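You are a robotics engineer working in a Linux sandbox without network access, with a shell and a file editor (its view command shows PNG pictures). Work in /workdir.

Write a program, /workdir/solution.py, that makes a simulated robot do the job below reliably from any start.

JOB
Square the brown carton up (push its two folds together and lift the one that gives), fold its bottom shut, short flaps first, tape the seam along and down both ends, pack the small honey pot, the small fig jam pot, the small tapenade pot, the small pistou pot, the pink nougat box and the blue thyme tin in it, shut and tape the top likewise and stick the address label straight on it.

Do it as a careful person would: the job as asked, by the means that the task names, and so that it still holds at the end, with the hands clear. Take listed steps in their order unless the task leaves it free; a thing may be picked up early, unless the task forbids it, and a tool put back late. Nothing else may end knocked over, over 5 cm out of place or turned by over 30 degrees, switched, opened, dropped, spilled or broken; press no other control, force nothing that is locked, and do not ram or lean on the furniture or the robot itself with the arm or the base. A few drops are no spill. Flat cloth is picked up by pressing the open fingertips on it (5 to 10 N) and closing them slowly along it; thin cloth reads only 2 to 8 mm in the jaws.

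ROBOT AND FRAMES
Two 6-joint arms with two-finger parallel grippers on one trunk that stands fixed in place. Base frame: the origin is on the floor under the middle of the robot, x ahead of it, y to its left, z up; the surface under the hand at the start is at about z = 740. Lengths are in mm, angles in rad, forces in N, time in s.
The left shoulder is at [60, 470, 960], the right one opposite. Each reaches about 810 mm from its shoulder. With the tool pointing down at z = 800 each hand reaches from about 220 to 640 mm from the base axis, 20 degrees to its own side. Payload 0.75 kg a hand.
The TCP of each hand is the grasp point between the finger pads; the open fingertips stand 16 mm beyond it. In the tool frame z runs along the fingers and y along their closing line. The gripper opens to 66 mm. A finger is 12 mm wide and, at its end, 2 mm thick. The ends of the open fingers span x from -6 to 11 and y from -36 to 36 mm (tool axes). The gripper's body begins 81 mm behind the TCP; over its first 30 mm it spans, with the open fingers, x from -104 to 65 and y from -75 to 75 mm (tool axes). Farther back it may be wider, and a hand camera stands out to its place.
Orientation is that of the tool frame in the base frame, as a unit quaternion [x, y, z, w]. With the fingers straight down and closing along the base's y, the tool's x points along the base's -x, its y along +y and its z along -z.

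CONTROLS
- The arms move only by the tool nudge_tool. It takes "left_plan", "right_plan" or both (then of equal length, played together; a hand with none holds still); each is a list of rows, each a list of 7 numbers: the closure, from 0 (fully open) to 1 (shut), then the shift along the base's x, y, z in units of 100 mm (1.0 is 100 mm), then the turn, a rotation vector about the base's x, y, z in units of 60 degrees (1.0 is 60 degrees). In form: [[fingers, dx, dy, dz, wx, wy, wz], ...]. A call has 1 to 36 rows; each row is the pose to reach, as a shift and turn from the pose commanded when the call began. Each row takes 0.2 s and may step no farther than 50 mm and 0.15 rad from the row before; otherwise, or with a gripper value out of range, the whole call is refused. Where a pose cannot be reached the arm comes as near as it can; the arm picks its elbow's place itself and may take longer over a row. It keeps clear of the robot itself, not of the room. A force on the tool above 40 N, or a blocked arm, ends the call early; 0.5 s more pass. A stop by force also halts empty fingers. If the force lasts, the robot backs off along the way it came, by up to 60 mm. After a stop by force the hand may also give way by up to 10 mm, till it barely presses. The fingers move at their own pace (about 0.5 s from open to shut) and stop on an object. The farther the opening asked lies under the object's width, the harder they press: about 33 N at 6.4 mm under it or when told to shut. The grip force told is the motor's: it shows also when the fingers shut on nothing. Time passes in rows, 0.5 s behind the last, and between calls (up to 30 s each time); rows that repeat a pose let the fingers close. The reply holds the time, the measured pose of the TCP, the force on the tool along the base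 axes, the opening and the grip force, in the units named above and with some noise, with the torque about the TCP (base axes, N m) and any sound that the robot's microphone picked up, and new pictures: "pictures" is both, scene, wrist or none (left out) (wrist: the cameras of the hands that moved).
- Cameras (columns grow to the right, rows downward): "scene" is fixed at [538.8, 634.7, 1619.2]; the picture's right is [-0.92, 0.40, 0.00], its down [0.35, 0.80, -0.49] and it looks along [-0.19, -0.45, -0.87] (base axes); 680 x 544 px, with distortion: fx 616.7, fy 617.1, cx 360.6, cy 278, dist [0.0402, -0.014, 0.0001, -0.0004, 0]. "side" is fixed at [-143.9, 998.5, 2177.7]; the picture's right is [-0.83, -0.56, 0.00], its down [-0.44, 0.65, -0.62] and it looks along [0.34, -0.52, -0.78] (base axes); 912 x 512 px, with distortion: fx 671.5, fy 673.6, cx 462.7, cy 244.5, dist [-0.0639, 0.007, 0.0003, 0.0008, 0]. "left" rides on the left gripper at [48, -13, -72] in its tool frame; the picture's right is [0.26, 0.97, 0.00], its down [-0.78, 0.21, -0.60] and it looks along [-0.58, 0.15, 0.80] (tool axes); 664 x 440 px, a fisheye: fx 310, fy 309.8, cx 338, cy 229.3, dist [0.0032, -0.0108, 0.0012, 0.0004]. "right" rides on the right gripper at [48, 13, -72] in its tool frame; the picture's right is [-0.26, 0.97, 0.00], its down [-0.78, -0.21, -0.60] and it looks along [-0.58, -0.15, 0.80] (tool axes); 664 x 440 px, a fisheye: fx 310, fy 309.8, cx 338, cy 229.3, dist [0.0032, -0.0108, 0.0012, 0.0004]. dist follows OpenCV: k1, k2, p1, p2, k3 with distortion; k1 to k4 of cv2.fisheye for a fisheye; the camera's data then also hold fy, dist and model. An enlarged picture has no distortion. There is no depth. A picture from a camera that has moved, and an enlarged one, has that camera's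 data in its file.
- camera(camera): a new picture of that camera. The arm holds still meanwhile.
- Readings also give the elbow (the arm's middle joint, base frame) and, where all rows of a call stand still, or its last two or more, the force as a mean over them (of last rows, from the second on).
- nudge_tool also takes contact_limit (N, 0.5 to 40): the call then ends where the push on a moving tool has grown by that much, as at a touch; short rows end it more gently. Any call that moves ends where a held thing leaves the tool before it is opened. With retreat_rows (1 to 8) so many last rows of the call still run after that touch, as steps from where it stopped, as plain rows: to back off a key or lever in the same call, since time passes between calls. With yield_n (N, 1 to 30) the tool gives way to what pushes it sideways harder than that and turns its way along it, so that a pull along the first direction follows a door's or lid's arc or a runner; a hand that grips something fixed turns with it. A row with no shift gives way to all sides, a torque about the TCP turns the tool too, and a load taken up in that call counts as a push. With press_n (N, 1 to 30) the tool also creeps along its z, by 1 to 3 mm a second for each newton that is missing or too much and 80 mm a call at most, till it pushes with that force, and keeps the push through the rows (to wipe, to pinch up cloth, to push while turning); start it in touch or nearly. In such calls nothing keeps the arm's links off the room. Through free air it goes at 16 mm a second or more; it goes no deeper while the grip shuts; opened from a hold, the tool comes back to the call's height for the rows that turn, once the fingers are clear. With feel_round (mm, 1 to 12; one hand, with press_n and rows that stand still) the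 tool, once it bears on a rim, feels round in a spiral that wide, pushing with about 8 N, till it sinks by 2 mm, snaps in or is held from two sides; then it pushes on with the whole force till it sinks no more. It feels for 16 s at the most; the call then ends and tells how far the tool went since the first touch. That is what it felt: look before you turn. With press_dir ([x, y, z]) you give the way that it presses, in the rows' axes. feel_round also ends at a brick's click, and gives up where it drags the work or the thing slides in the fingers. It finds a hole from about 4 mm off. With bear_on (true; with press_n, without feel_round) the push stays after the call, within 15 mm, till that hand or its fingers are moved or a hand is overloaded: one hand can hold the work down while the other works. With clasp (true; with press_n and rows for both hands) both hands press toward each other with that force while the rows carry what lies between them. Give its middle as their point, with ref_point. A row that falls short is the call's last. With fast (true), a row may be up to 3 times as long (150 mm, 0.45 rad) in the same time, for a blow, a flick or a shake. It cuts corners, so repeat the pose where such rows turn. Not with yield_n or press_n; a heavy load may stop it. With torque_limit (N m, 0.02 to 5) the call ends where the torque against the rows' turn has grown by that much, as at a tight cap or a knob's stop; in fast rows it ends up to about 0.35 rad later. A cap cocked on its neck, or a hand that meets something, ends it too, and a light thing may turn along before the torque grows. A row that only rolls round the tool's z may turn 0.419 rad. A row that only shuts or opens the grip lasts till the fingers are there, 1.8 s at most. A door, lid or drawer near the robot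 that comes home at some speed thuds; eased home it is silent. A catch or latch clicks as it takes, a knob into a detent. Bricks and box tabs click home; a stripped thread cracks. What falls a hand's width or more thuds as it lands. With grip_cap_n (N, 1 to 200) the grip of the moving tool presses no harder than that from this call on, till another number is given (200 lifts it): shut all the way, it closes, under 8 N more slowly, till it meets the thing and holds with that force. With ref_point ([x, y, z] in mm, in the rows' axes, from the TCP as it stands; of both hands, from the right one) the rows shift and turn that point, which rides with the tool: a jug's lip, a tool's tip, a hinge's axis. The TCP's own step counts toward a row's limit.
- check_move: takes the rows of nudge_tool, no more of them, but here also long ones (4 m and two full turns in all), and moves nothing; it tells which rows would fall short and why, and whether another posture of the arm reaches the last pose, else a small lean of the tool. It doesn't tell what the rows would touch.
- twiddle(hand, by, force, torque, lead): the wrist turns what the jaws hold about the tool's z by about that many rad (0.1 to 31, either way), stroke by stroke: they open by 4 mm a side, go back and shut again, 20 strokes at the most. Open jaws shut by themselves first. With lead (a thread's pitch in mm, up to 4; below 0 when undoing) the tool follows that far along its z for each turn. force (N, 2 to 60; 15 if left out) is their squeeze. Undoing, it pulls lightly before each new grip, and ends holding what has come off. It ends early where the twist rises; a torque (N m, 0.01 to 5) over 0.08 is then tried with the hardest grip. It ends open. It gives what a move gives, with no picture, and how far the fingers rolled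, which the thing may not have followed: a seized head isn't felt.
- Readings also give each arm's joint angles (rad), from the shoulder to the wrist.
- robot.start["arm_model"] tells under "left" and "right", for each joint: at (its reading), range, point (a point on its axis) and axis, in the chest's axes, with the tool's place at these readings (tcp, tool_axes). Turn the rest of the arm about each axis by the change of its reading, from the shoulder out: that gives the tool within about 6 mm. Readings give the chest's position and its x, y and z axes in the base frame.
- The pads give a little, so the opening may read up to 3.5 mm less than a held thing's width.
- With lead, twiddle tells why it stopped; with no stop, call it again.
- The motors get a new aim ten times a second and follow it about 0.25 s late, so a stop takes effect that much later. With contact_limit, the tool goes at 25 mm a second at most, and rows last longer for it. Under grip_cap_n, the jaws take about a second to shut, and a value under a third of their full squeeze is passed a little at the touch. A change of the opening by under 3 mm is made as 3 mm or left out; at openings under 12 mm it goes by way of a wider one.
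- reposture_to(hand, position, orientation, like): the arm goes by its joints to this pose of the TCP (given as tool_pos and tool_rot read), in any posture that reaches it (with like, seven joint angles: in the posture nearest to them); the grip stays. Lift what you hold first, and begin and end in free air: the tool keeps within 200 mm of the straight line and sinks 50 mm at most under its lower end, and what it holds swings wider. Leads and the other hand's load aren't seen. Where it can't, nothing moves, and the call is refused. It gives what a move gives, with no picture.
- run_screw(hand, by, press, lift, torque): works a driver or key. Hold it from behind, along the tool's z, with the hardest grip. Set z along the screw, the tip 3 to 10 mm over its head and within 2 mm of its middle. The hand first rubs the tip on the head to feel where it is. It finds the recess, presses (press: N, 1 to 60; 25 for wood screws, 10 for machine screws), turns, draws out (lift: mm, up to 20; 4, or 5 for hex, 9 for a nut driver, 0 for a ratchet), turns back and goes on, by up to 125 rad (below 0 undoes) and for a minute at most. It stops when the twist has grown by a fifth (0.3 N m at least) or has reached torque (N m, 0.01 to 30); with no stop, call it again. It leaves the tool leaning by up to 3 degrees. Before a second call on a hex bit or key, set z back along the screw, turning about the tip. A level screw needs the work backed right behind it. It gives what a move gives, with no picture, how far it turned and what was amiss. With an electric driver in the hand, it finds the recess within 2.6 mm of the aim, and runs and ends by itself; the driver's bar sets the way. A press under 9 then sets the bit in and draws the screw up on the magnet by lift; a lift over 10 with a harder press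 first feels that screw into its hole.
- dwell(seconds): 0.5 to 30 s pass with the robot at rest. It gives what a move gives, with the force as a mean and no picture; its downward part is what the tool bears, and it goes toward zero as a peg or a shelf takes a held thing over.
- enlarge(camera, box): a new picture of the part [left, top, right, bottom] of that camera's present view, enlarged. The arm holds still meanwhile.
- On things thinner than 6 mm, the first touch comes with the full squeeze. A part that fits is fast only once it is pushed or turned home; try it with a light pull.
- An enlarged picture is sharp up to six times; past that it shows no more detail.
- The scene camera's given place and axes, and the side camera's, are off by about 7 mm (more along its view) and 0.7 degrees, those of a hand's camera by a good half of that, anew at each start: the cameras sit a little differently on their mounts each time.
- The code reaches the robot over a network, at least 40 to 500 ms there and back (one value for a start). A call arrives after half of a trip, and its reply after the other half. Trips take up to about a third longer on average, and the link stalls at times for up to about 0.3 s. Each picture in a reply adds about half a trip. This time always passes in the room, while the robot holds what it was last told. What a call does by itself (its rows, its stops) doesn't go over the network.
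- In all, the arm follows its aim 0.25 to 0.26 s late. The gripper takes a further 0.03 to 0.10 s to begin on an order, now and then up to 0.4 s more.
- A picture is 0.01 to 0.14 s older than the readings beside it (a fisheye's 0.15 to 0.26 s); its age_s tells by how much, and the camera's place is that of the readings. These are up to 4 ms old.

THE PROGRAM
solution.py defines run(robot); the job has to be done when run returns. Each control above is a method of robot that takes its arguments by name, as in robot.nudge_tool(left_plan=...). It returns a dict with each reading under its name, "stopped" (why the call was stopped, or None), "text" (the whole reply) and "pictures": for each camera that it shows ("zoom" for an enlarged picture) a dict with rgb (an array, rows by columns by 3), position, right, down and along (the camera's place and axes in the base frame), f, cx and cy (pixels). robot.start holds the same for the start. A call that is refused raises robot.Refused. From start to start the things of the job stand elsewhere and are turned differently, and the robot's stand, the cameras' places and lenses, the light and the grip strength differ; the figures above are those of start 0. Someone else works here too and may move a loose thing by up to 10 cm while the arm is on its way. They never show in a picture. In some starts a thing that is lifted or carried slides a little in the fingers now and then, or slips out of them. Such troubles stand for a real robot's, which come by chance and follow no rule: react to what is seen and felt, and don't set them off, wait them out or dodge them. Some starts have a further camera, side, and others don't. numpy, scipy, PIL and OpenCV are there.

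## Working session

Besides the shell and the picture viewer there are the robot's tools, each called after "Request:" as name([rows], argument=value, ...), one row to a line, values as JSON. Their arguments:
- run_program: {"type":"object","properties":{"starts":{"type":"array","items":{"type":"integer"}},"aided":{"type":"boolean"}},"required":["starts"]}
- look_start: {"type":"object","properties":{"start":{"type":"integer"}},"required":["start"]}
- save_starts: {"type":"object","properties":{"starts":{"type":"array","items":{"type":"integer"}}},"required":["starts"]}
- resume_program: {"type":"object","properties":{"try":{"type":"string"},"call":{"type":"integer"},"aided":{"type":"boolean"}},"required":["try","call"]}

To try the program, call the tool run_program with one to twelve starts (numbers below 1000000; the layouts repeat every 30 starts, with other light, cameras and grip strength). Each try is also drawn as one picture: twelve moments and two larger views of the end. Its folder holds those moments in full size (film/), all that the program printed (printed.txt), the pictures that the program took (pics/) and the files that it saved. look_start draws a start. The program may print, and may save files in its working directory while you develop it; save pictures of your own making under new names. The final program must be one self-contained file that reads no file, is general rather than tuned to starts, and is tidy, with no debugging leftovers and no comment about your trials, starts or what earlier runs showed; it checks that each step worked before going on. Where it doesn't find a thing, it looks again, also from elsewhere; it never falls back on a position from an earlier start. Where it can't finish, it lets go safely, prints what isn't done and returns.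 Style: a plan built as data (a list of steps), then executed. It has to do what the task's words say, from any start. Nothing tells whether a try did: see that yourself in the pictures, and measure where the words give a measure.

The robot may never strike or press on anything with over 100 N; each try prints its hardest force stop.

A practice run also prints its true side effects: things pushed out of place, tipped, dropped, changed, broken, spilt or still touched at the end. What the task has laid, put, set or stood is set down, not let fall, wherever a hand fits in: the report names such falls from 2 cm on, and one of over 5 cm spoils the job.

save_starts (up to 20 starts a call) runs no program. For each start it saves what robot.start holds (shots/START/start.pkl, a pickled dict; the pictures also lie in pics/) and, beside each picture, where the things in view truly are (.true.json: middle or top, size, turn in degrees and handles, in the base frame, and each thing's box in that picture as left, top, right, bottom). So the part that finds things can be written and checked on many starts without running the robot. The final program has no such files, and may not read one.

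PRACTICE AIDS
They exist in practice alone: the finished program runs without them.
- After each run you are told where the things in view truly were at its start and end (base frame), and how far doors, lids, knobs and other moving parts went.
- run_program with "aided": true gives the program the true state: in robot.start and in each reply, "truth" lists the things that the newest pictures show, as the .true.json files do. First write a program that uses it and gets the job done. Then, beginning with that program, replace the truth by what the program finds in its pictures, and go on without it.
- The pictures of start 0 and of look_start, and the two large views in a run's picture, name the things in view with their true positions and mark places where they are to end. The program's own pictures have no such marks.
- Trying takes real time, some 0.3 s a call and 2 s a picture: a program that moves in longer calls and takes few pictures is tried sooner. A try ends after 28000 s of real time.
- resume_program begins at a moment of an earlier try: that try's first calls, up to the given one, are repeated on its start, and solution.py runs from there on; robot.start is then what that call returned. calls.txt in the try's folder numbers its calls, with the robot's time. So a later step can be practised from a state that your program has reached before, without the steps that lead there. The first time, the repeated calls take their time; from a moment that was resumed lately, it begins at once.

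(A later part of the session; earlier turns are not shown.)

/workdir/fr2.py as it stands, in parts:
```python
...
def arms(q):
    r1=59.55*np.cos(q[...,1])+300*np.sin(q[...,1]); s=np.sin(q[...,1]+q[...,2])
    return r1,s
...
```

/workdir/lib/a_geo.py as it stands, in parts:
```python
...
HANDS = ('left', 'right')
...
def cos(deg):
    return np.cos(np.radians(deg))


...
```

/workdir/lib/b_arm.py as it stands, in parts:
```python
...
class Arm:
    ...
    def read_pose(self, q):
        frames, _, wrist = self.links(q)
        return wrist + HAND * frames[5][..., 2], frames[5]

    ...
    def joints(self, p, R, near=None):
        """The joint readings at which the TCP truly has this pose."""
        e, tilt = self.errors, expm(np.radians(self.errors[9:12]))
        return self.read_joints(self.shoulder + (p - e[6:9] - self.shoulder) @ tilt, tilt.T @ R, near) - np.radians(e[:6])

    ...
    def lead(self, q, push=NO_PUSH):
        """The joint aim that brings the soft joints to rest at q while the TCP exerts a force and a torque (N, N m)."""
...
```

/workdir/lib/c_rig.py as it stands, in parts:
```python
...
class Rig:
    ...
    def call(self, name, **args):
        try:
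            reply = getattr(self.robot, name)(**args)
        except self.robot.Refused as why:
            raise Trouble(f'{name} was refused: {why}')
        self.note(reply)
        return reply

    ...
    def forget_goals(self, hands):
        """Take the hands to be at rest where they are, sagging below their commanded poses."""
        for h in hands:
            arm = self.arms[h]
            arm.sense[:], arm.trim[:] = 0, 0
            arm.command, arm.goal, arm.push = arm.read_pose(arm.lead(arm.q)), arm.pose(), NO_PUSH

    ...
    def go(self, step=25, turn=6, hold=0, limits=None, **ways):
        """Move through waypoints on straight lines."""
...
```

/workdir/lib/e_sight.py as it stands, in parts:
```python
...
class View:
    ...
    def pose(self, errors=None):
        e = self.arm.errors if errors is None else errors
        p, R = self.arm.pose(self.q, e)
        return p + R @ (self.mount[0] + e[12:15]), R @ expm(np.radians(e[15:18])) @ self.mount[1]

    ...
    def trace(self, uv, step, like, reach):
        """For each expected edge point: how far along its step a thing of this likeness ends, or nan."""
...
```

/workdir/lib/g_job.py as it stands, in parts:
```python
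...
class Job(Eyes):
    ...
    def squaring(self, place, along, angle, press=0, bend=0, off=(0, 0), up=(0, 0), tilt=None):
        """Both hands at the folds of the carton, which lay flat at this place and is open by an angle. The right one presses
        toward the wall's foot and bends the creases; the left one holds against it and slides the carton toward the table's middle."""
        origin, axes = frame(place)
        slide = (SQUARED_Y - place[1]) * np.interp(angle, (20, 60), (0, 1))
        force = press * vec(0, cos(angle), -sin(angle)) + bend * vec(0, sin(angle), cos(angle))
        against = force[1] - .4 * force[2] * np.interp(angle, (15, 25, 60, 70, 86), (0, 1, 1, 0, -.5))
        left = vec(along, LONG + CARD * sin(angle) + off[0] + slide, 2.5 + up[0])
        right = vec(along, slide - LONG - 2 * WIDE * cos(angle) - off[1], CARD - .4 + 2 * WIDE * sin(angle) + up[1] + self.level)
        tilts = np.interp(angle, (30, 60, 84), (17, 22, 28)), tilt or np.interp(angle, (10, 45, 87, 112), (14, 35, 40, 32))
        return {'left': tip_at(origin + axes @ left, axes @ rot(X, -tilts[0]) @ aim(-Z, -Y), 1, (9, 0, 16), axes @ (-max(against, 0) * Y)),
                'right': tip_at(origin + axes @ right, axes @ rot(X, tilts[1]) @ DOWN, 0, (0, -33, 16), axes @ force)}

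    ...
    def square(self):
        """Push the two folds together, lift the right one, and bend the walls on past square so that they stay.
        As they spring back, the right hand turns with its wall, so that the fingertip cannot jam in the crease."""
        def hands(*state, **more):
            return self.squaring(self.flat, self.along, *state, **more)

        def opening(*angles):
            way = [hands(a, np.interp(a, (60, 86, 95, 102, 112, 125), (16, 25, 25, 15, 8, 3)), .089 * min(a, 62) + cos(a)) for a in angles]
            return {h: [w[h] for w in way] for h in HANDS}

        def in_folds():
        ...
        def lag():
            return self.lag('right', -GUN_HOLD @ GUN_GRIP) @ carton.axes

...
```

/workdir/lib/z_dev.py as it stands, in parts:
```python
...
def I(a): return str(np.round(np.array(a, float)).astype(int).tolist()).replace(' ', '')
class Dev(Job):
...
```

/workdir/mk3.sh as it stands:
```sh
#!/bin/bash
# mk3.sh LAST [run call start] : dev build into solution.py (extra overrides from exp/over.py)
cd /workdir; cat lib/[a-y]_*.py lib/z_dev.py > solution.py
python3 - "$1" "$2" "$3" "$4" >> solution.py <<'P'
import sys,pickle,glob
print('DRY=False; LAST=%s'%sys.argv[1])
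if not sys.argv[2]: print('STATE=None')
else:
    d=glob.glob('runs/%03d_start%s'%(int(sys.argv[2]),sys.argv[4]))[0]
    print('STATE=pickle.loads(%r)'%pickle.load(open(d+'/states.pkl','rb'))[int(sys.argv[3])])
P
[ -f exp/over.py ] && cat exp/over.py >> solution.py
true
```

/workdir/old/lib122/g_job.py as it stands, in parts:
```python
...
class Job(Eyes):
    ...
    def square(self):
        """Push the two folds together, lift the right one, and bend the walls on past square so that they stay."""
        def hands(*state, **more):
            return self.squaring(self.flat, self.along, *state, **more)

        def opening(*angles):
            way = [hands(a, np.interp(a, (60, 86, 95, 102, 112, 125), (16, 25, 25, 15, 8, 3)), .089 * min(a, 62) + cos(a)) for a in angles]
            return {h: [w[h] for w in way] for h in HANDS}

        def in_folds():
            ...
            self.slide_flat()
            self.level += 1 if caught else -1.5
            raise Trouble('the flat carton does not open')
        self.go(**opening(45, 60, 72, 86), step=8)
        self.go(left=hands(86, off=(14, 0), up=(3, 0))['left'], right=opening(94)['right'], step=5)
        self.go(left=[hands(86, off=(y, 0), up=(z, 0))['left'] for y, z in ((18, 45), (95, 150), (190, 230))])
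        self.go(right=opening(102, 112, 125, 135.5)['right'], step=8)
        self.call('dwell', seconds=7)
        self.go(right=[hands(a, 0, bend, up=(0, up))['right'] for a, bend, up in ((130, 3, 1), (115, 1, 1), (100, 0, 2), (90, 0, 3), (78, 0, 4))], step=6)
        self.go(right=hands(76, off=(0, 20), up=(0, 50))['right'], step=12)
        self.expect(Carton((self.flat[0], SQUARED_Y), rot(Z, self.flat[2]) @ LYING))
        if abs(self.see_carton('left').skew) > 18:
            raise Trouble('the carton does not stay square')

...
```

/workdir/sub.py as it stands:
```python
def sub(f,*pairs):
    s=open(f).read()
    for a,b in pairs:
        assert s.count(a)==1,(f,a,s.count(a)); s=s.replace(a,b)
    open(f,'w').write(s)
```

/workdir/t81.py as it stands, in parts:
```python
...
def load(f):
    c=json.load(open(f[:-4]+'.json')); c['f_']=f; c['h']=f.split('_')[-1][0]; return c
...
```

```bash
cd /workdir; export OMP_NUM_THREADS=1; cat > exp/head92.py <<'E'
def tell(s, tag):
    r = s.call('camera', camera='side'); T = s.now; R = s.arms['right'].pose()[1]
    print(tag, [(n[13:17], I(t['centre']), t.get('now'), t.get('tilt')) for n, t in T.items() if n in ('brown carton', 'brown carton back wall')], I(s.last['right_ft_force']), I(s.lag('right')), 'tilt %.0f' % np.degrees(np.arctan2(R[1, 2], -R[2, 2])))
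def begin(s):
    arm = s.arms['right']
    def hands(*state, **more): return s.squaring(s.flat, s.along, *state, **more)
    s.forget_goals(HANDS)
    p, R, _, push = hands(94, 25, .089 * 62 + cos(94))['right']; print('d', I(arm.pose()[0] - p))
    arm.goal, arm.push = (p, R), push; arm.command = arm.read_pose(arm.lead(arm.joints(p, R, arm.q), push))
    return hands
E
cat exp/head92.py > exp/over.py; cat >> exp/over.py <<'E'
def square(s):
    hands = begin(s); arm = s.arms['right']; tell(s, 'start')
    s.go(right=[hands(a, 0, b, up=(0, u))['right'] for a, b, u in ((94, 4, 0), (85, 2, 1), (70, 0, 2))], step=6); tell(s, 'back')
    s.go(right=hands(62, off=(0, 20), up=(0, 50))['right'], step=12); tell(s, 'away')
Dev.square = square
E
./mk3.sh 3 130 80 11028
```

```text
(no output)
```

Request:
resume_program(try="130_start11028", call=92, aided=true)

```text
start 11028: the program ran to its end; ended at 149 s after 5 calls; force stops 0; side effects: none; picture: runs/131_start11028/film.png
truly, at the start (base frame, mm): brown carton middle [434.0, 68.0, 742.0], turned -80.0 degrees; small honey pot middle [392.0, 293.0, 769.0], turned 122.0 degrees; brown carton inside top [396.0, 61.0, 838.0], turned -80.0 degrees; small fig jam pot middle [346.0, 368.0, 769.0], turned 122.0 degrees; small tapenade pot middle [462.0, 336.0, 769.0], turned 122.0 degrees; small pistou pot middle [415.0, 411.0, 769.0], turned 122.0 degrees; pink nougat box middle [531.0, 379.0, 762.0], turned 122.0 degrees; blue thyme tin middle [485.0, 454.0, 765.0], turned 122.0 degrees; address label middle [457.0, -307.0, 815.0], turned -86.0 degrees; brown carton left bottom flap middle [344.0, 62.0, 749.0], turned to 0.0 degrees (shut 90.0, open 0.0); brown carton front bottom flap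 middle [342.0, 52.0, 742.0], turned to 0.0 degrees (shut 90.0, open 0.0); brown carton left wall middle [433.0, 78.0, 749.0], turned to 2.0 degrees (shut 90.0, open 0.0); brown carton back bottom flap middle [375.0, -135.0, 752.0], turned to 0.0 degrees (shut 90.0, open 0.0); brown carton right bottom flap middle [381.0, -145.0, 745.0], turned to -0.0 degrees (shut 90.0, open 0.0); preserves board middle [438.0, 373.0, 744.0], turned 122.0 degrees; brown carton back wall middle [468.0, -119.0, 752.0], turned to 178.0 degrees (shut 90.0, open 0.0)
truly, at the end (base frame, mm): brown carton middle [362.0, -7.0, 742.0], turned -92.0 degrees; small honey pot middle [392.0, 293.0, 769.0], turned 122.0 degrees; brown carton inside top [322.0, -6.0, 839.0], turned -92.0 degrees; small fig jam pot middle [346.0, 368.0, 769.0], turned 122.0 degrees; small tapenade pot middle [462.0, 336.0, 769.0], turned 122.0 degrees; small pistou pot middle [415.0, 411.0, 769.0], turned 122.0 degrees; pink nougat box middle [531.0, 379.0, 762.0], turned 122.0 degrees; blue thyme tin middle [485.0, 454.0, 765.0], turned 122.0 degrees; address label middle [457.0, -307.0, 815.0], turned -86.0 degrees; brown carton back wall middle [357.0, -172.0, 841.0], turned to 150.1 degrees (shut 90.0, open 0.0); brown carton back bottom flap middle [263.0, -169.0, 840.0], turned to 0.0 degrees (shut 90.0, open 0.0); brown carton back top flap middle [451.0, -174.0, 841.0], turned to 0.0 degrees (shut 90.0, open 0.0); brown carton right wall middle [357.0, -196.0, 790.0], turned to 29.9 degrees (shut 90.0, open 0.0); brown carton right bottom flap middle [267.0, -193.0, 789.0], turned to -0.0 degrees (shut 90.0, open 0.0); brown carton right top flap middle [447.0, -198.0, 790.0], turned to 0.5 degrees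 (shut 90.0, open 0.0); preserves board middle [438.0, 373.0, 744.0], turned 122.0 degrees
truly, parts that move: brown carton left bottom flap turns from 90 (shut) to 0 (open) degrees: 0 at the start, 0 to 0 on the way, 0 at the end; brown carton front bottom flap turns from 90 (shut) to 0 (open) degrees: 0 at the start, 0 to 1.6 on the way, 1.6 at the end; brown carton left wall turns from 90 (shut) to 0 (open) degrees: 2 at the start, 2 to 94.7 on the way, 69.3 at the end; brown carton back bottom flap turns from 90 (shut) to 0 (open) degrees: 0 at the start, 0 to 0 on the way, 0 at the end; brown carton right bottom flap turns from 90 (shut) to 0 (open) degrees: -0 at the start, -0 to -0 on the way, -0 at the end; brown carton back wall turns from 90 (shut) to 0 (open) degrees: 178 at the start, 85.3 to 178 on the way, 150.1 at the end; brown carton back top flap turns from 90 (shut) to 0 (open) degrees: 0 at the start, 0 to 0 on the way, 0 at the end; brown carton left top flap turns from 90 (shut) to 0 (open) degrees: 0 at the start, 0 to 0 on the way, 0 at the end
3#80 d [2,0,0]
start [('', '[363,-12,743]', None, 2), ('back', '[358,3,936]', 85.3, None)] [-1,-5,22] [2,0,0] tilt 38
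back [('', '[363,-9,742]', None, 0), ('back', '[361,-76,923]', 110.7, None)] [4,3,-1] [2,1,-2] tilt 38
away [('', '[362,-7,742]', None, 0), ('back', '[357,-172,841]', 150.1, None)] [-1,1,-4] [1,1,-4] tilt 37
[end] #85 149s
```

```bash
cd /workdir; export OMP_NUM_THREADS=1; cat > exp/var.py <<'E'
def square(s):
    hands = begin(s); arm = s.arms['right']
    def at(a, tilt): return hands(a, np.interp(a, (60, 86, 95, 102, 112, 125), (16, 25, 25, 15, 8, 3)), .089 * min(a, 62) + cos(a), tilt=tilt)['right']
    s.go(right=[at(a, t) for a, t in zip((102, 112, 125, 135.5), TILTS)], step=8); tell(s, 'bent')
    s.call('dwell', seconds=7)
    s.go(right=[hands(a, 0, bend, up=(0, up), tilt=t)['right'] for (a, bend, up), t in zip(((130, 3, 1), (115, 1, 1), (100, 0, 2), (90, 0, 3), (78, 0, 4)), BACK)], step=6); tell(s, 'back')
    s.go(right=hands(76, off=(0, 20), up=(0, 50))['right'], step=12); tell(s, 'away')
Dev.square = square
E
(cat exp/head92.py exp/var.py; echo 'TILTS=(None,)*4; BACK=(None,)*5') > exp/over.py; ./mk3.sh 3 130 80 11028
```

```text
(no output)
```

Request:
resume_program(try="130_start11028", call=92, aided=true)

```text
start 11028: the program ran to its end; ended at 163 s after 7 calls; force stops 0; side effects: pc carton right is still touched; picture: runs/132_start11028/film.png
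truly, at the start (base frame, mm): brown carton middle [434.0, 68.0, 742.0], turned -80.0 degrees; small honey pot middle [392.0, 293.0, 769.0], turned 122.0 degrees; brown carton inside top [396.0, 61.0, 838.0], turned -80.0 degrees; small fig jam pot middle [346.0, 368.0, 769.0], turned 122.0 degrees; small tapenade pot middle [462.0, 336.0, 769.0], turned 122.0 degrees; small pistou pot middle [415.0, 411.0, 769.0], turned 122.0 degrees; pink nougat box middle [531.0, 379.0, 762.0], turned 122.0 degrees; blue thyme tin middle [485.0, 454.0, 765.0], turned 122.0 degrees; address label middle [457.0, -307.0, 815.0], turned -86.0 degrees; brown carton left bottom flap middle [344.0, 62.0, 749.0], turned to 0.0 degrees (shut 90.0, open 0.0); brown carton front bottom flap middle [342.0, 52.0, 742.0], turned to 0.0 degrees (shut 90.0, open 0.0); brown carton left wall middle [433.0, 78.0, 749.0], turned to 2.0 degrees (shut 90.0, open 0.0); brown carton back bottom flap middle [375.0, -135.0, 752.0], turned to 0.0 degrees (shut 90.0, open 0.0); brown carton right bottom flap middle [381.0, -145.0, 745.0], turned to -0.0 degrees (shut 90.0, open 0.0); preserves board middle [438.0, 373.0, 744.0], turned 122.0 degrees; brown carton back wall middle [468.0, -119.0, 752.0], turned to 178.0 degrees (shut 90.0, open 0.0)
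truly, at the end (base frame, mm): brown carton middle [355.0, -140.0, 767.0], turned -91.0 degrees; small honey pot middle [392.0, 293.0, 769.0], turned 122.0 degrees; small fig jam pot middle [346.0, 368.0, 769.0], turned 122.0 degrees; small tapenade pot middle [462.0, 336.0, 769.0], turned 122.0 degrees; small pistou pot middle [415.0, 411.0, 769.0], turned 122.0 degrees; pink nougat box middle [531.0, 379.0, 762.0], turned 122.0 degrees; blue thyme tin middle [485.0, 454.0, 765.0], turned 122.0 degrees; address label middle [457.0, -307.0, 815.0], turned -86.0 degrees; brown carton back wall middle [355.0, -77.0, 950.0], turned to 84.8 degrees (shut 90.0, open 0.0); brown carton back bottom flap middle [262.0, -76.0, 950.0], turned to 0.0 degrees (shut 90.0, open 0.0); brown carton right wall middle [354.0, -212.0, 884.0], turned to 95.2 degrees (shut 90.0, open 0.0); brown carton right bottom flap middle [264.0, -212.0, 884.0], turned to -0.8 degrees (shut 90.0, open 0.0); brown carton back top flap middle [449.0, -78.0, 950.0], turned to 0.0 degrees (shut 90.0, open 0.0); brown carton right top flap middle [444.0, -213.0, 884.0], turned to 0.4 degrees (shut 90.0, open 0.0); brown carton left wall middle [356.0, -5.0, 833.0], turned to 95.2 degrees (shut 90.0, open 0.0); brown carton left bottom flap middle [267.0, -5.0, 833.0], turned to 1.3 degrees (shut 90.0, open 0.0)
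truly, parts that move: brown carton left bottom flap turns from 90 (shut) to 0 (open) degrees: 0 at the start, 0 to 1.3 on the way, 1.3 at the end; brown carton front bottom flap turns from 90 (shut) to 0 (open) degrees: 0 at the start, 0 to 0 on the way, 0 at the end; brown carton left wall turns from 90 (shut) to 0 (open) degrees: 2 at the start, 2 to 135 on the way, 95.2 at the end; brown carton back bottom flap turns from 90 (shut) to 0 (open) degrees: 0 at the start, 0 to 0 on the way, 0 at the end; brown carton right bottom flap turns from 90 (shut) to 0 (open) degrees: -0 at the start, -0.8 to -0 on the way, -0.8 at the end; brown carton back wall turns from 90 (shut) to 0 (open) degrees: 178 at the start, 45 to 178 on the way, 84.8 at the end; brown carton right wall turns from 90 (shut) to 0 (open) degrees: 94.7 at the start, 94.7 to 135 on the way, 95.2 at the end; brown carton back top flap turns from 90 (shut) to 0 (open) degrees: 0 at the start, 0 to 0 on the way, 0 at the end
3#80 d [2,0,0]
bent [('', '[358,-10,743]', None, 2), ('back', '[356,125,881]', 45.0, None)] [-4,-11,10] [4,2,3] tilt 32
back [('', '[356,-108,744]', None, 1), ('back', '[356,-48,928]', 73.0, None)] [6,6,-1] [0,4,-4] tilt 39
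away [('', '[355,-140,767]', None, 14), ('back', '[355,-77,950]', 84.8, None)] [1,2,-6] [-1,3,-5] tilt 38
[end] #87 163s
```

```bash
cd /workdir; export OMP_NUM_THREADS=1; (cat exp/head92.py exp/var.py; echo 'TILTS=(44,50,55,55); BACK=(55,55,52,48,45)') > exp/over.py; ./mk3.sh 3 130 80 11028
```

```text
(no output)
```

Request:
resume_program(try="130_start11028", call=92, aided=true)

```text
start 11028: the program ran to its end; ended at 163 s after 7 calls; force stops 0; side effects: none; picture: runs/133_start11028/film.png
truly, at the start (base frame, mm): brown carton middle [434.0, 68.0, 742.0], turned -80.0 degrees; small honey pot middle [392.0, 293.0, 769.0], turned 122.0 degrees; brown carton inside top [396.0, 61.0, 838.0], turned -80.0 degrees; small fig jam pot middle [346.0, 368.0, 769.0], turned 122.0 degrees; small tapenade pot middle [462.0, 336.0, 769.0], turned 122.0 degrees; small pistou pot middle [415.0, 411.0, 769.0], turned 122.0 degrees; pink nougat box middle [531.0, 379.0, 762.0], turned 122.0 degrees; blue thyme tin middle [485.0, 454.0, 765.0], turned 122.0 degrees; address label middle [457.0, -307.0, 815.0], turned -86.0 degrees; brown carton left bottom flap middle [344.0, 62.0, 749.0], turned to 0.0 degrees (shut 90.0, open 0.0); brown carton front bottom flap middle [342.0, 52.0, 742.0], turned to 0.0 degrees (shut 90.0, open 0.0); brown carton left wall middle [433.0, 78.0, 749.0], turned to 2.0 degrees (shut 90.0, open 0.0); brown carton back bottom flap middle [375.0, -135.0, 752.0], turned to 0.0 degrees (shut 90.0, open 0.0); brown carton right bottom flap middle [381.0, -145.0, 745.0], turned to -0.0 degrees (shut 90.0, open 0.0); preserves board middle [438.0, 373.0, 744.0], turned 122.0 degrees; brown carton back wall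 middle [468.0, -119.0, 752.0], turned to 178.0 degrees (shut 90.0, open 0.0)
truly, at the end (base frame, mm): brown carton middle [349.0, -16.0, 742.0], turned -89.0 degrees; small honey pot middle [392.0, 293.0, 769.0], turned 122.0 degrees; small fig jam pot middle [346.0, 368.0, 769.0], turned 122.0 degrees; small tapenade pot middle [462.0, 336.0, 769.0], turned 122.0 degrees; small pistou pot middle [415.0, 411.0, 769.0], turned 122.0 degrees; pink nougat box middle [531.0, 379.0, 762.0], turned 122.0 degrees; blue thyme tin middle [485.0, 454.0, 765.0], turned 122.0 degrees; address label middle [457.0, -307.0, 815.0], turned -86.0 degrees; brown carton back wall middle [350.0, -49.0, 933.0], turned to 100.0 degrees (shut 90.0, open 0.0); brown carton back bottom flap middle [256.0, -51.0, 933.0], turned to 0.0 degrees (shut 90.0, open 0.0); brown carton right wall middle [352.0, -139.0, 837.0], turned to 80.0 degrees (shut 90.0, open 0.0); brown carton back top flap middle [444.0, -47.0, 933.0], turned to 0.0 degrees (shut 90.0, open 0.0); brown carton right bottom flap middle [262.0, -141.0, 837.0], turned to -0.0 degrees (shut 90.0, open 0.0); brown carton right top flap middle [442.0, -138.0, 837.0], turned to -0.0 degrees (shut 90.0, open 0.0); brown carton left wall middle [347.0, 74.0, 838.0], turned to 80.0 degrees (shut 90.0, open 0.0); preserves board middle [438.0, 373.0, 744.0], turned 122.0 degrees
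truly, parts that move: brown carton left bottom flap turns from 90 (shut) to 0 (open) degrees: 0 at the start, 0 to 0.1 on the way, 0.1 at the end; brown carton front bottom flap turns from 90 (shut) to 0 (open) degrees: 0 at the start, 0 to 0 on the way, 0 at the end; brown carton left wall turns from 90 (shut) to 0 (open) degrees: 2 at the start, 2 to 135 on the way, 80 at the end; brown carton back bottom flap turns from 90 (shut) to 0 (open) degrees: 0 at the start, 0 to 0 on the way, 0 at the end; brown carton right bottom flap turns from 90 (shut) to 0 (open) degrees: -0 at the start, -0 to -0 on the way, -0 at the end; brown carton back wall turns from 90 (shut) to 0 (open) degrees: 178 at the start, 45 to 178 on the way, 100 at the end; brown carton right wall turns from 90 (shut) to 0 (open) degrees: 94.7 at the start, 80 to 135 on the way, 80 at the end; brown carton back top flap turns from 90 (shut) to 0 (open) degrees: 0 at the start, 0 to 0 on the way, 0 at the end
3#80 d [2,0,0]
bent [('', '[354,-7,742]', None, 0), ('back', '[354,128,880]', 45.0, None)] [-3,-9,12] [4,4,4] tilt 55
back [('', '[349,-16,742]', None, 0), ('back', '[350,-47,933]', 99.3, None)] [3,4,1] [0,4,-2] tilt 45
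away [('', '[349,-16,742]', None, 0), ('back', '[350,-49,933]', 100.0, None)] [0,1,-5] [0,3,-4] tilt 38
[end] #87 163s
```

```bash
cd /workdir; export OMP_NUM_THREADS=1; (cat exp/head92.py exp/var.py; echo 'TILTS=(40,42,43,43); BACK=(43,43,42,41,40)') > exp/over.py; ./mk3.sh 3 130 80 11028; python3 - <<'E'
import pickle,glob
for r in (85,92,130):
    out=[]
    for d in sorted(glob.glob('/workdir/runs/%03d_start*'%r)):
        T=[t for t in pickle.load(open(d+'/trace.pkl','rb')) if t['step']==3 and 'brown carton back wall' in t['truth']]
        if T: out.append('%s:%.0f/%.0f'%(d.split('start')[1],180-min(t['truth']['brown carton back wall']['now'] for t in T),180-T[-1]['truth']['brown carton back wall']['now']))
    print(r,*out)
E
```

```text
85 13:135/94 14:135/95 15:135/95 26:135/95 27:135/95 29:135/95 3:135/95 69:135/95 85:135/94
92 5029:135/95 5031:135/94 5032:135/94 5033:135/94 5034:135/94 5035:135/95 5036:135/94 5037:135/94 5038:135/94 5039:135/95
130 10024:135/79 11028:135/80 11031:135/79 11037:135/78 9000:135/79 9005:135/91
```

Request:
resume_program(try="130_start11028", call=92, aided=true)

```text
start 11028: the program ran to its end; ended at 163 s after 7 calls; force stops 0; side effects: none; picture: runs/134_start11028/film.png
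truly, at the start (base frame, mm): brown carton middle [434.0, 68.0, 742.0], turned -80.0 degrees; small honey pot middle [392.0, 293.0, 769.0], turned 122.0 degrees; brown carton inside top [396.0, 61.0, 838.0], turned -80.0 degrees; small fig jam pot middle [346.0, 368.0, 769.0], turned 122.0 degrees; small tapenade pot middle [462.0, 336.0, 769.0], turned 122.0 degrees; small pistou pot middle [415.0, 411.0, 769.0], turned 122.0 degrees; pink nougat box middle [531.0, 379.0, 762.0], turned 122.0 degrees; blue thyme tin middle [485.0, 454.0, 765.0], turned 122.0 degrees; address label middle [457.0, -307.0, 815.0], turned -86.0 degrees; brown carton left bottom flap middle [344.0, 62.0, 749.0], turned to 0.0 degrees (shut 90.0, open 0.0); brown carton front bottom flap middle [342.0, 52.0, 742.0], turned to 0.0 degrees (shut 90.0, open 0.0); brown carton left wall middle [433.0, 78.0, 749.0], turned to 2.0 degrees (shut 90.0, open 0.0); brown carton back bottom flap middle [375.0, -135.0, 752.0], turned to 0.0 degrees (shut 90.0, open 0.0); brown carton right bottom flap middle [381.0, -145.0, 745.0], turned to -0.0 degrees (shut 90.0, open 0.0); preserves board middle [438.0, 373.0, 744.0], turned 122.0 degrees; brown carton back wall middle [468.0, -119.0, 752.0], turned to 178.0 degrees (shut 90.0, open 0.0)
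truly, at the end (base frame, mm): brown carton middle [358.0, -14.0, 742.0], turned -89.0 degrees; small honey pot middle [392.0, 293.0, 769.0], turned 122.0 degrees; small fig jam pot middle [346.0, 368.0, 769.0], turned 122.0 degrees; small tapenade pot middle [462.0, 336.0, 769.0], turned 122.0 degrees; small pistou pot middle [415.0, 411.0, 769.0], turned 122.0 degrees; pink nougat box middle [531.0, 379.0, 762.0], turned 122.0 degrees; blue thyme tin middle [485.0, 454.0, 765.0], turned 122.0 degrees; address label middle [457.0, -307.0, 815.0], turned -86.0 degrees; brown carton back wall middle [359.0, -48.0, 932.0], turned to 100.2 degrees (shut 90.0, open 0.0); brown carton back bottom flap middle [265.0, -50.0, 932.0], turned to 0.0 degrees (shut 90.0, open 0.0); brown carton right wall middle [361.0, -138.0, 837.0], turned to 79.8 degrees (shut 90.0, open 0.0); brown carton back top flap middle [453.0, -46.0, 932.0], turned to 0.0 degrees (shut 90.0, open 0.0); brown carton right bottom flap middle [271.0, -140.0, 837.0], turned to -0.3 degrees (shut 90.0, open 0.0); brown carton right top flap middle [451.0, -136.0, 837.0], turned to 0.0 degrees (shut 90.0, open 0.0); brown carton left wall middle [357.0, 76.0, 838.0], turned to 79.8 degrees (shut 90.0, open 0.0); preserves board middle [438.0, 373.0, 744.0], turned 122.0 degrees
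truly, parts that move: brown carton left bottom flap turns from 90 (shut) to 0 (open) degrees: 0 at the start, 0 to 0.3 on the way, 0.3 at the end; brown carton front bottom flap turns from 90 (shut) to 0 (open) degrees: 0 at the start, 0 to 0 on the way, 0 at the end; brown carton left wall turns from 90 (shut) to 0 (open) degrees: 2 at the start, 2 to 135 on the way, 79.8 at the end; brown carton back bottom flap turns from 90 (shut) to 0 (open) degrees: 0 at the start, 0 to 0 on the way, 0 at the end; brown carton right bottom flap turns from 90 (shut) to 0 (open) degrees: -0 at the start, -0.3 to -0 on the way, -0.3 at the end; brown carton back wall turns from 90 (shut) to 0 (open) degrees: 178 at the start, 45 to 178 on the way, 100.2 at the end; brown carton right wall turns from 90 (shut) to 0 (open) degrees: 94.7 at the start, 79.8 to 135 on the way, 79.8 at the end; brown carton back top flap turns from 90 (shut) to 0 (open) degrees: 0 at the start, 0 to 0 on the way, 0 at the end
3#80 d [2,0,0]
bent [('', '[362,-7,742]', None, 0), ('back', '[361,128,880]', 45.0, None)] [-4,-10,11] [2,4,4] tilt 43
back [('', '[358,-14,742]', None, 0), ('back', '[359,-47,933]', 99.9, None)] [4,4,1] [1,4,-2] tilt 40
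away [('', '[358,-14,742]', None, 0), ('back', '[359,-48,932]', 100.2, None)] [0,1,-5] [0,3,-4] tilt 38
[end] #87 163s
```

```bash
cd /workdir; export OMP_NUM_THREADS=1; (cat exp/head92.py exp/var.py; echo 'TILTS=(47,56,66,68); BACK=(68,64,56,50,45)') > exp/over.py; ./mk3.sh 3 130 80 11028
```

```text
(no output)
```

Request:
resume_program(try="130_start11028", call=92, aided=true)

```text
start 11028: the program ran to its end; ended at 162 s after 7 calls; force stops 0; side effects: none; picture: runs/135_start11028/film.png
truly, at the start (base frame, mm): brown carton middle [434.0, 68.0, 742.0], turned -80.0 degrees; small honey pot middle [392.0, 293.0, 769.0], turned 122.0 degrees; brown carton inside top [396.0, 61.0, 838.0], turned -80.0 degrees; small fig jam pot middle [346.0, 368.0, 769.0], turned 122.0 degrees; small tapenade pot middle [462.0, 336.0, 769.0], turned 122.0 degrees; small pistou pot middle [415.0, 411.0, 769.0], turned 122.0 degrees; pink nougat box middle [531.0, 379.0, 762.0], turned 122.0 degrees; blue thyme tin middle [485.0, 454.0, 765.0], turned 122.0 degrees; address label middle [457.0, -307.0, 815.0], turned -86.0 degrees; brown carton left bottom flap middle [344.0, 62.0, 749.0], turned to 0.0 degrees (shut 90.0, open 0.0); brown carton front bottom flap middle [342.0, 52.0, 742.0], turned to 0.0 degrees (shut 90.0, open 0.0); brown carton left wall middle [433.0, 78.0, 749.0], turned to 2.0 degrees (shut 90.0, open 0.0); brown carton back bottom flap middle [375.0, -135.0, 752.0], turned to 0.0 degrees (shut 90.0, open 0.0); brown carton right bottom flap middle [381.0, -145.0, 745.0], turned to -0.0 degrees (shut 90.0, open 0.0); preserves board middle [438.0, 373.0, 744.0], turned 122.0 degrees; brown carton back wall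 middle [468.0, -119.0, 752.0], turned to 178.0 degrees (shut 90.0, open 0.0)
truly, at the end (base frame, mm): brown carton middle [350.0, -19.0, 742.0], turned -90.0 degrees; small honey pot middle [392.0, 293.0, 769.0], turned 122.0 degrees; small fig jam pot middle [346.0, 368.0, 769.0], turned 122.0 degrees; small tapenade pot middle [462.0, 336.0, 769.0], turned 122.0 degrees; small pistou pot middle [415.0, 411.0, 769.0], turned 122.0 degrees; pink nougat box middle [531.0, 379.0, 762.0], turned 122.0 degrees; blue thyme tin middle [485.0, 454.0, 765.0], turned 122.0 degrees; address label middle [457.0, -307.0, 815.0], turned -86.0 degrees; brown carton back wall middle [350.0, -50.0, 933.0], turned to 99.5 degrees (shut 90.0, open 0.0); brown carton back bottom flap middle [256.0, -50.0, 933.0], turned to 0.0 degrees (shut 90.0, open 0.0); brown carton right wall middle [350.0, -141.0, 837.0], turned to 80.5 degrees (shut 90.0, open 0.0); brown carton back top flap middle [444.0, -50.0, 933.0], turned to 0.0 degrees (shut 90.0, open 0.0); brown carton right bottom flap middle [260.0, -141.0, 837.0], turned to -0.0 degrees (shut 90.0, open 0.0); brown carton right top flap middle [440.0, -141.0, 837.0], turned to -0.0 degrees (shut 90.0, open 0.0); brown carton left wall middle [350.0, 73.0, 838.0], turned to 80.5 degrees (shut 90.0, open 0.0); preserves board middle [438.0, 373.0, 744.0], turned 122.0 degrees
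truly, parts that move: brown carton left bottom flap turns from 90 (shut) to 0 (open) degrees: 0 at the start, 0 to 0 on the way, 0 at the end; brown carton front bottom flap turns from 90 (shut) to 0 (open) degrees: 0 at the start, 0 to 1.1 on the way, 1.1 at the end; brown carton left wall turns from 90 (shut) to 0 (open) degrees: 2 at the start, 2 to 135 on the way, 80.5 at the end; brown carton back bottom flap turns from 90 (shut) to 0 (open) degrees: 0 at the start, 0 to 0 on the way, 0 at the end; brown carton right bottom flap turns from 90 (shut) to 0 (open) degrees: -0 at the start, -0 to -0 on the way, -0 at the end; brown carton back wall turns from 90 (shut) to 0 (open) degrees: 178 at the start, 45 to 178 on the way, 99.5 at the end; brown carton right wall turns from 90 (shut) to 0 (open) degrees: 94.7 at the start, 80.5 to 135 on the way, 80.5 at the end; brown carton back top flap turns from 90 (shut) to 0 (open) degrees: 0 at the start, 0 to 0 on the way, 0 at the end
3#80 d [2,0,0]
bent [('', '[355,-8,742]', None, 0), ('back', '[359,127,880]', 45.0, None)] [-3,-8,13] [6,3,4] tilt 68
back [('', '[350,-19,742]', None, 0), ('back', '[350,-46,933]', 98.4, None)] [4,4,0] [0,4,-1] tilt 45
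away [('', '[350,-19,742]', None, 0), ('back', '[350,-50,933]', 99.5, None)] [0,1,-5] [0,3,-4] tilt 38
[end] #87 162s
```

```bash
cd /workdir; export OMP_NUM_THREADS=1; rm exp/over.py; cp old/lib122/g_job.py lib/g_job.py; python3 - <<'E'
from sub import sub
sub('lib/g_job.py',
("np.interp(angle, (10, 45, 87, 112), (14, 35, 40, 32))","np.interp(angle, (10, 45, 87, 125), (14, 35, 40, 54))"),
('''and bend the walls on past square so that they stay."""''','''and bend the walls on past square so that they stay.
        The right finger leans well over meanwhile: pointing straight into the closing crease, it could jam there."""'''),
("((130, 3, 1), (115, 1, 1), (100, 0, 2), (90, 0, 3), (78, 0, 4))]","((130, 3, 1), (115, 1, 1), (100, 0, 2), (90, 0, 3))]"),
("self.go(right=hands(76, off=(0, 20), up=(0, 50))['right'], step=12)","self.go(right=[hands(a, off=(0, y), up=(0, z))['right'] for a, y, z in ((90, 12, 18), (76, 20, 50))], step=8)"))
E
diff old/lib122/g_job.py lib/g_job.py; cat dry3.py; ./mk3.sh 4; time python3 dry3.py $(seq 0 29) 2>&1 | cut -c1-220 | tail -70
```

```text
76c76
<         tilts = np.interp(angle, (30, 60, 84), (17, 22, 28)), np.interp(angle, (10, 45, 87, 112), (14, 35, 40, 32))
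---
>         tilts = np.interp(angle, (30, 60, 84), (17, 22, 28)), np.interp(angle, (10, 45, 87, 125), (14, 35, 40, 54))
113c113,114
<         """Push the two folds together, lift the right one, and bend the walls on past square so that they stay."""
---
>         """Push the two folds together, lift the right one, and bend the walls on past square so that they stay.
>         The right finger leans well over meanwhile: pointing straight into the closing crease, it could jam there."""
146,147c147,148
<         self.go(right=[hands(a, 0, bend, up=(0, up))['right'] for a, bend, up in ((130, 3, 1), (115, 1, 1), (100, 0, 2), (90, 0, 3), (78, 0, 4))], step=6)
<         self.go(right=hands(76, off=(0, 20), up=(0, 50))['right'], step=12)
---
>         self.go(right=[hands(a, 0, bend, up=(0, up))['right'] for a, bend, up in ((130, 3, 1), (115, 1, 1), (100, 0, 2), (90, 0, 3))], step=6)
>         self.go(right=[hands(a, off=(0, y), up=(0, z))['right'] for a, y, z in ((90, 12, 18), (76, 20, 50))], step=8)
# dry run of solution.py on a kinematic mock: dry3.py starts... ; summary of near misses
import os,sys,pickle,io,contextlib,glob,json,time
from multiprocessing import Pool
src=open('/workdir/solution.py').read(); os.makedirs('/tmp/dry',exist_ok=True); os.chdir('/tmp/dry')
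def one(SN):
    s0=pickle.load(open(f'/workdir/shots/{SN%30}/start.pkl','rb')); LAY={t['name']:t for f in glob.glob(f'/workdir/shots/{SN%30}/pics/*.true.json') for t in json.load(open(f))['things']}
    G={'SN':SN}; exec(compile(src,'/workdir/solution.py','exec'),G); G['DRY']=True; globals().update({k:v for k,v in G.items() if not k.startswith('__')})
    class Mock:
        Refused=ValueError
        def __init__(m):
            m.start=dict(s0); S=STATE or {}; m.start['truth']=list((S.get('known') or LAY).values()); m.t=0; m.a={h:Arm(h) for h in HANDS}
            if S: m.c={h:S['arms'][h]['command'] for h in HANDS}; near={h:S['arms'][h]['q'] for h in HANDS}
            else: m.c={h:(V(*s0[h+'_tool_pos']),Rotation.from_quat(s0[h+'_tool_rot']).as_matrix()) for h in HANDS}; near={h:V(0,0,0,0,1,0) for h in HANDS}
            m.q={h:m.a[h].read_joints(*m.c[h],near[h]) for h in HANDS}; m.g={h:66 for h in HANDS}; m.start.update(m.r()); m.dev=None
        def r(m,**k):
            o={'stopped':None,'text':'','clock':m.t,'truth':m.start['truth'],'pictures':{**s0['pictures'],'zoom':s0['pictures']['scene']}}
            d=getattr(m,'dev',None)
            for h in HANDS:
                q=2*m.q[h]-(d.arms[h].lead(m.q[h],d.arms[h].push) if d else m.a[h].lead(m.q[h])); p,R=m.a[h].read_pose(q); gap=m.g[h]
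                if d and gap<1:
                    _,me,ar=PLAN[d.step]
                    if me=='pack': gap=GOODS[ar['name']][1]-2
                    if me in ("swing","fold_long","spread"): gap=2.3
                    if h=='right' and me in('take_gun','tape','put_gun'): gap=22
                o.update({h+'_tool_pos':p,h+'_tool_rot':Rotation.from_matrix(R).as_quat(),h+'_joint angles':np.insert(q,2,0),h+'_ft_force':[0,0,0],h+'_ft_torque':[0,0,0],h+'_finger_gap':gap,h+'_grasp_force':28})
            return o
        def nudge_tool(m,**k):
            m.dev=sys._getframe(1).f_locals['self']
            for h in HANDS:
                if h+'_plan' in k:
                    p,R=m.c[h]
                    for w in k[h+'_plan']:
                        c=(p+100*V(*w[1:4]),expm(np.radians(60)*V(*w[4:]))@R)
                        if norm(c[0]-m.c[h][0])>50 or norm(logm(c[1]@m.c[h][1].T))>.15: print('DRY REFUSED row too long',h,c[0])
                        m.c[h]=c; m.q[h]=m.a[h].read_joints(*m.c[h],m.q[h]); m.g[h]=66*(1-w[0])
            m.t+=.9+.2*len(k.get('left_plan') or k['right_plan']); return m.r()
        def reposture_to(m,hand,position,orientation,like):
            m.dev=sys._getframe(1).f_locals['self']
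            m.c[hand]=(V(*position),Rotation.from_quat(orientation).as_matrix()); m.q[hand]=m.a[hand].read_joints(*m.c[hand],np.delete(like,2)); m.t+=2.5; return m.r()
        def __getattr__(m,n):
            if n=='dev': raise AttributeError
            return lambda **k:m.r()
    b=io.StringIO(); t=time.time()
    try:
        with contextlib.redirect_stdout(b): M=Mock(); run(M)
    except Exception:
        import traceback; b.write('DRY '+traceback.format_exc()[-700:].replace('\n','\nDRY '))
    return SN,[l[4:200] for l in b.getvalue().split('\n') if l.startswith('DRY')]+[l[l.index('Could'):][:150] for l in b.getvalue().split('\n') if 'Could' in l],G['NEAR'],M.t,time.time()-t
if __name__=='__main__':
    S=[int(a) for a in sys.argv[1:]] or range(30); W={}
    with Pool(2) as p: R=p.map(one,S,1)
    pickle.dump(R,open('/tmp/dry/out.pkl','wb'))
    print('sim %.0f s, cpu %.0f s'%(R[0][3],R[0][4]))
    for s,lines,near,_,_ in R:
        for l in lines: print(s,l)
        for step,h,name,d,n,more in near: w=W.setdefault((step,h,name),{}); w[s]=min(w.get(s,(99,)),(d,n,more))
    for k in sorted(W):
        w=sorted(W[k].items(),key=lambda x:x[1]); print(*k,len(w),' '.join(f'{s}:{d[0]}' for s,d in w[:5]),'#%d'%w[0][1][1],w[0][1][2])
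sim 109 s, cpu 3 s
2 r LIMIT 1 5:-6 #16 [[38,61,35,6,79,37],[38,65,37,7,73,36]]
3 l fig jam pot 1 23:-3 #34 
3 l honey pot 3 18:4 24:7 28:8 #34 
3 l pistou pot 1 17:2 #34 
3 l thyme tin 2 20:5 17:6 #34 
real	0m46.360s
user	1m30.932s
sys	0m0.482s
```

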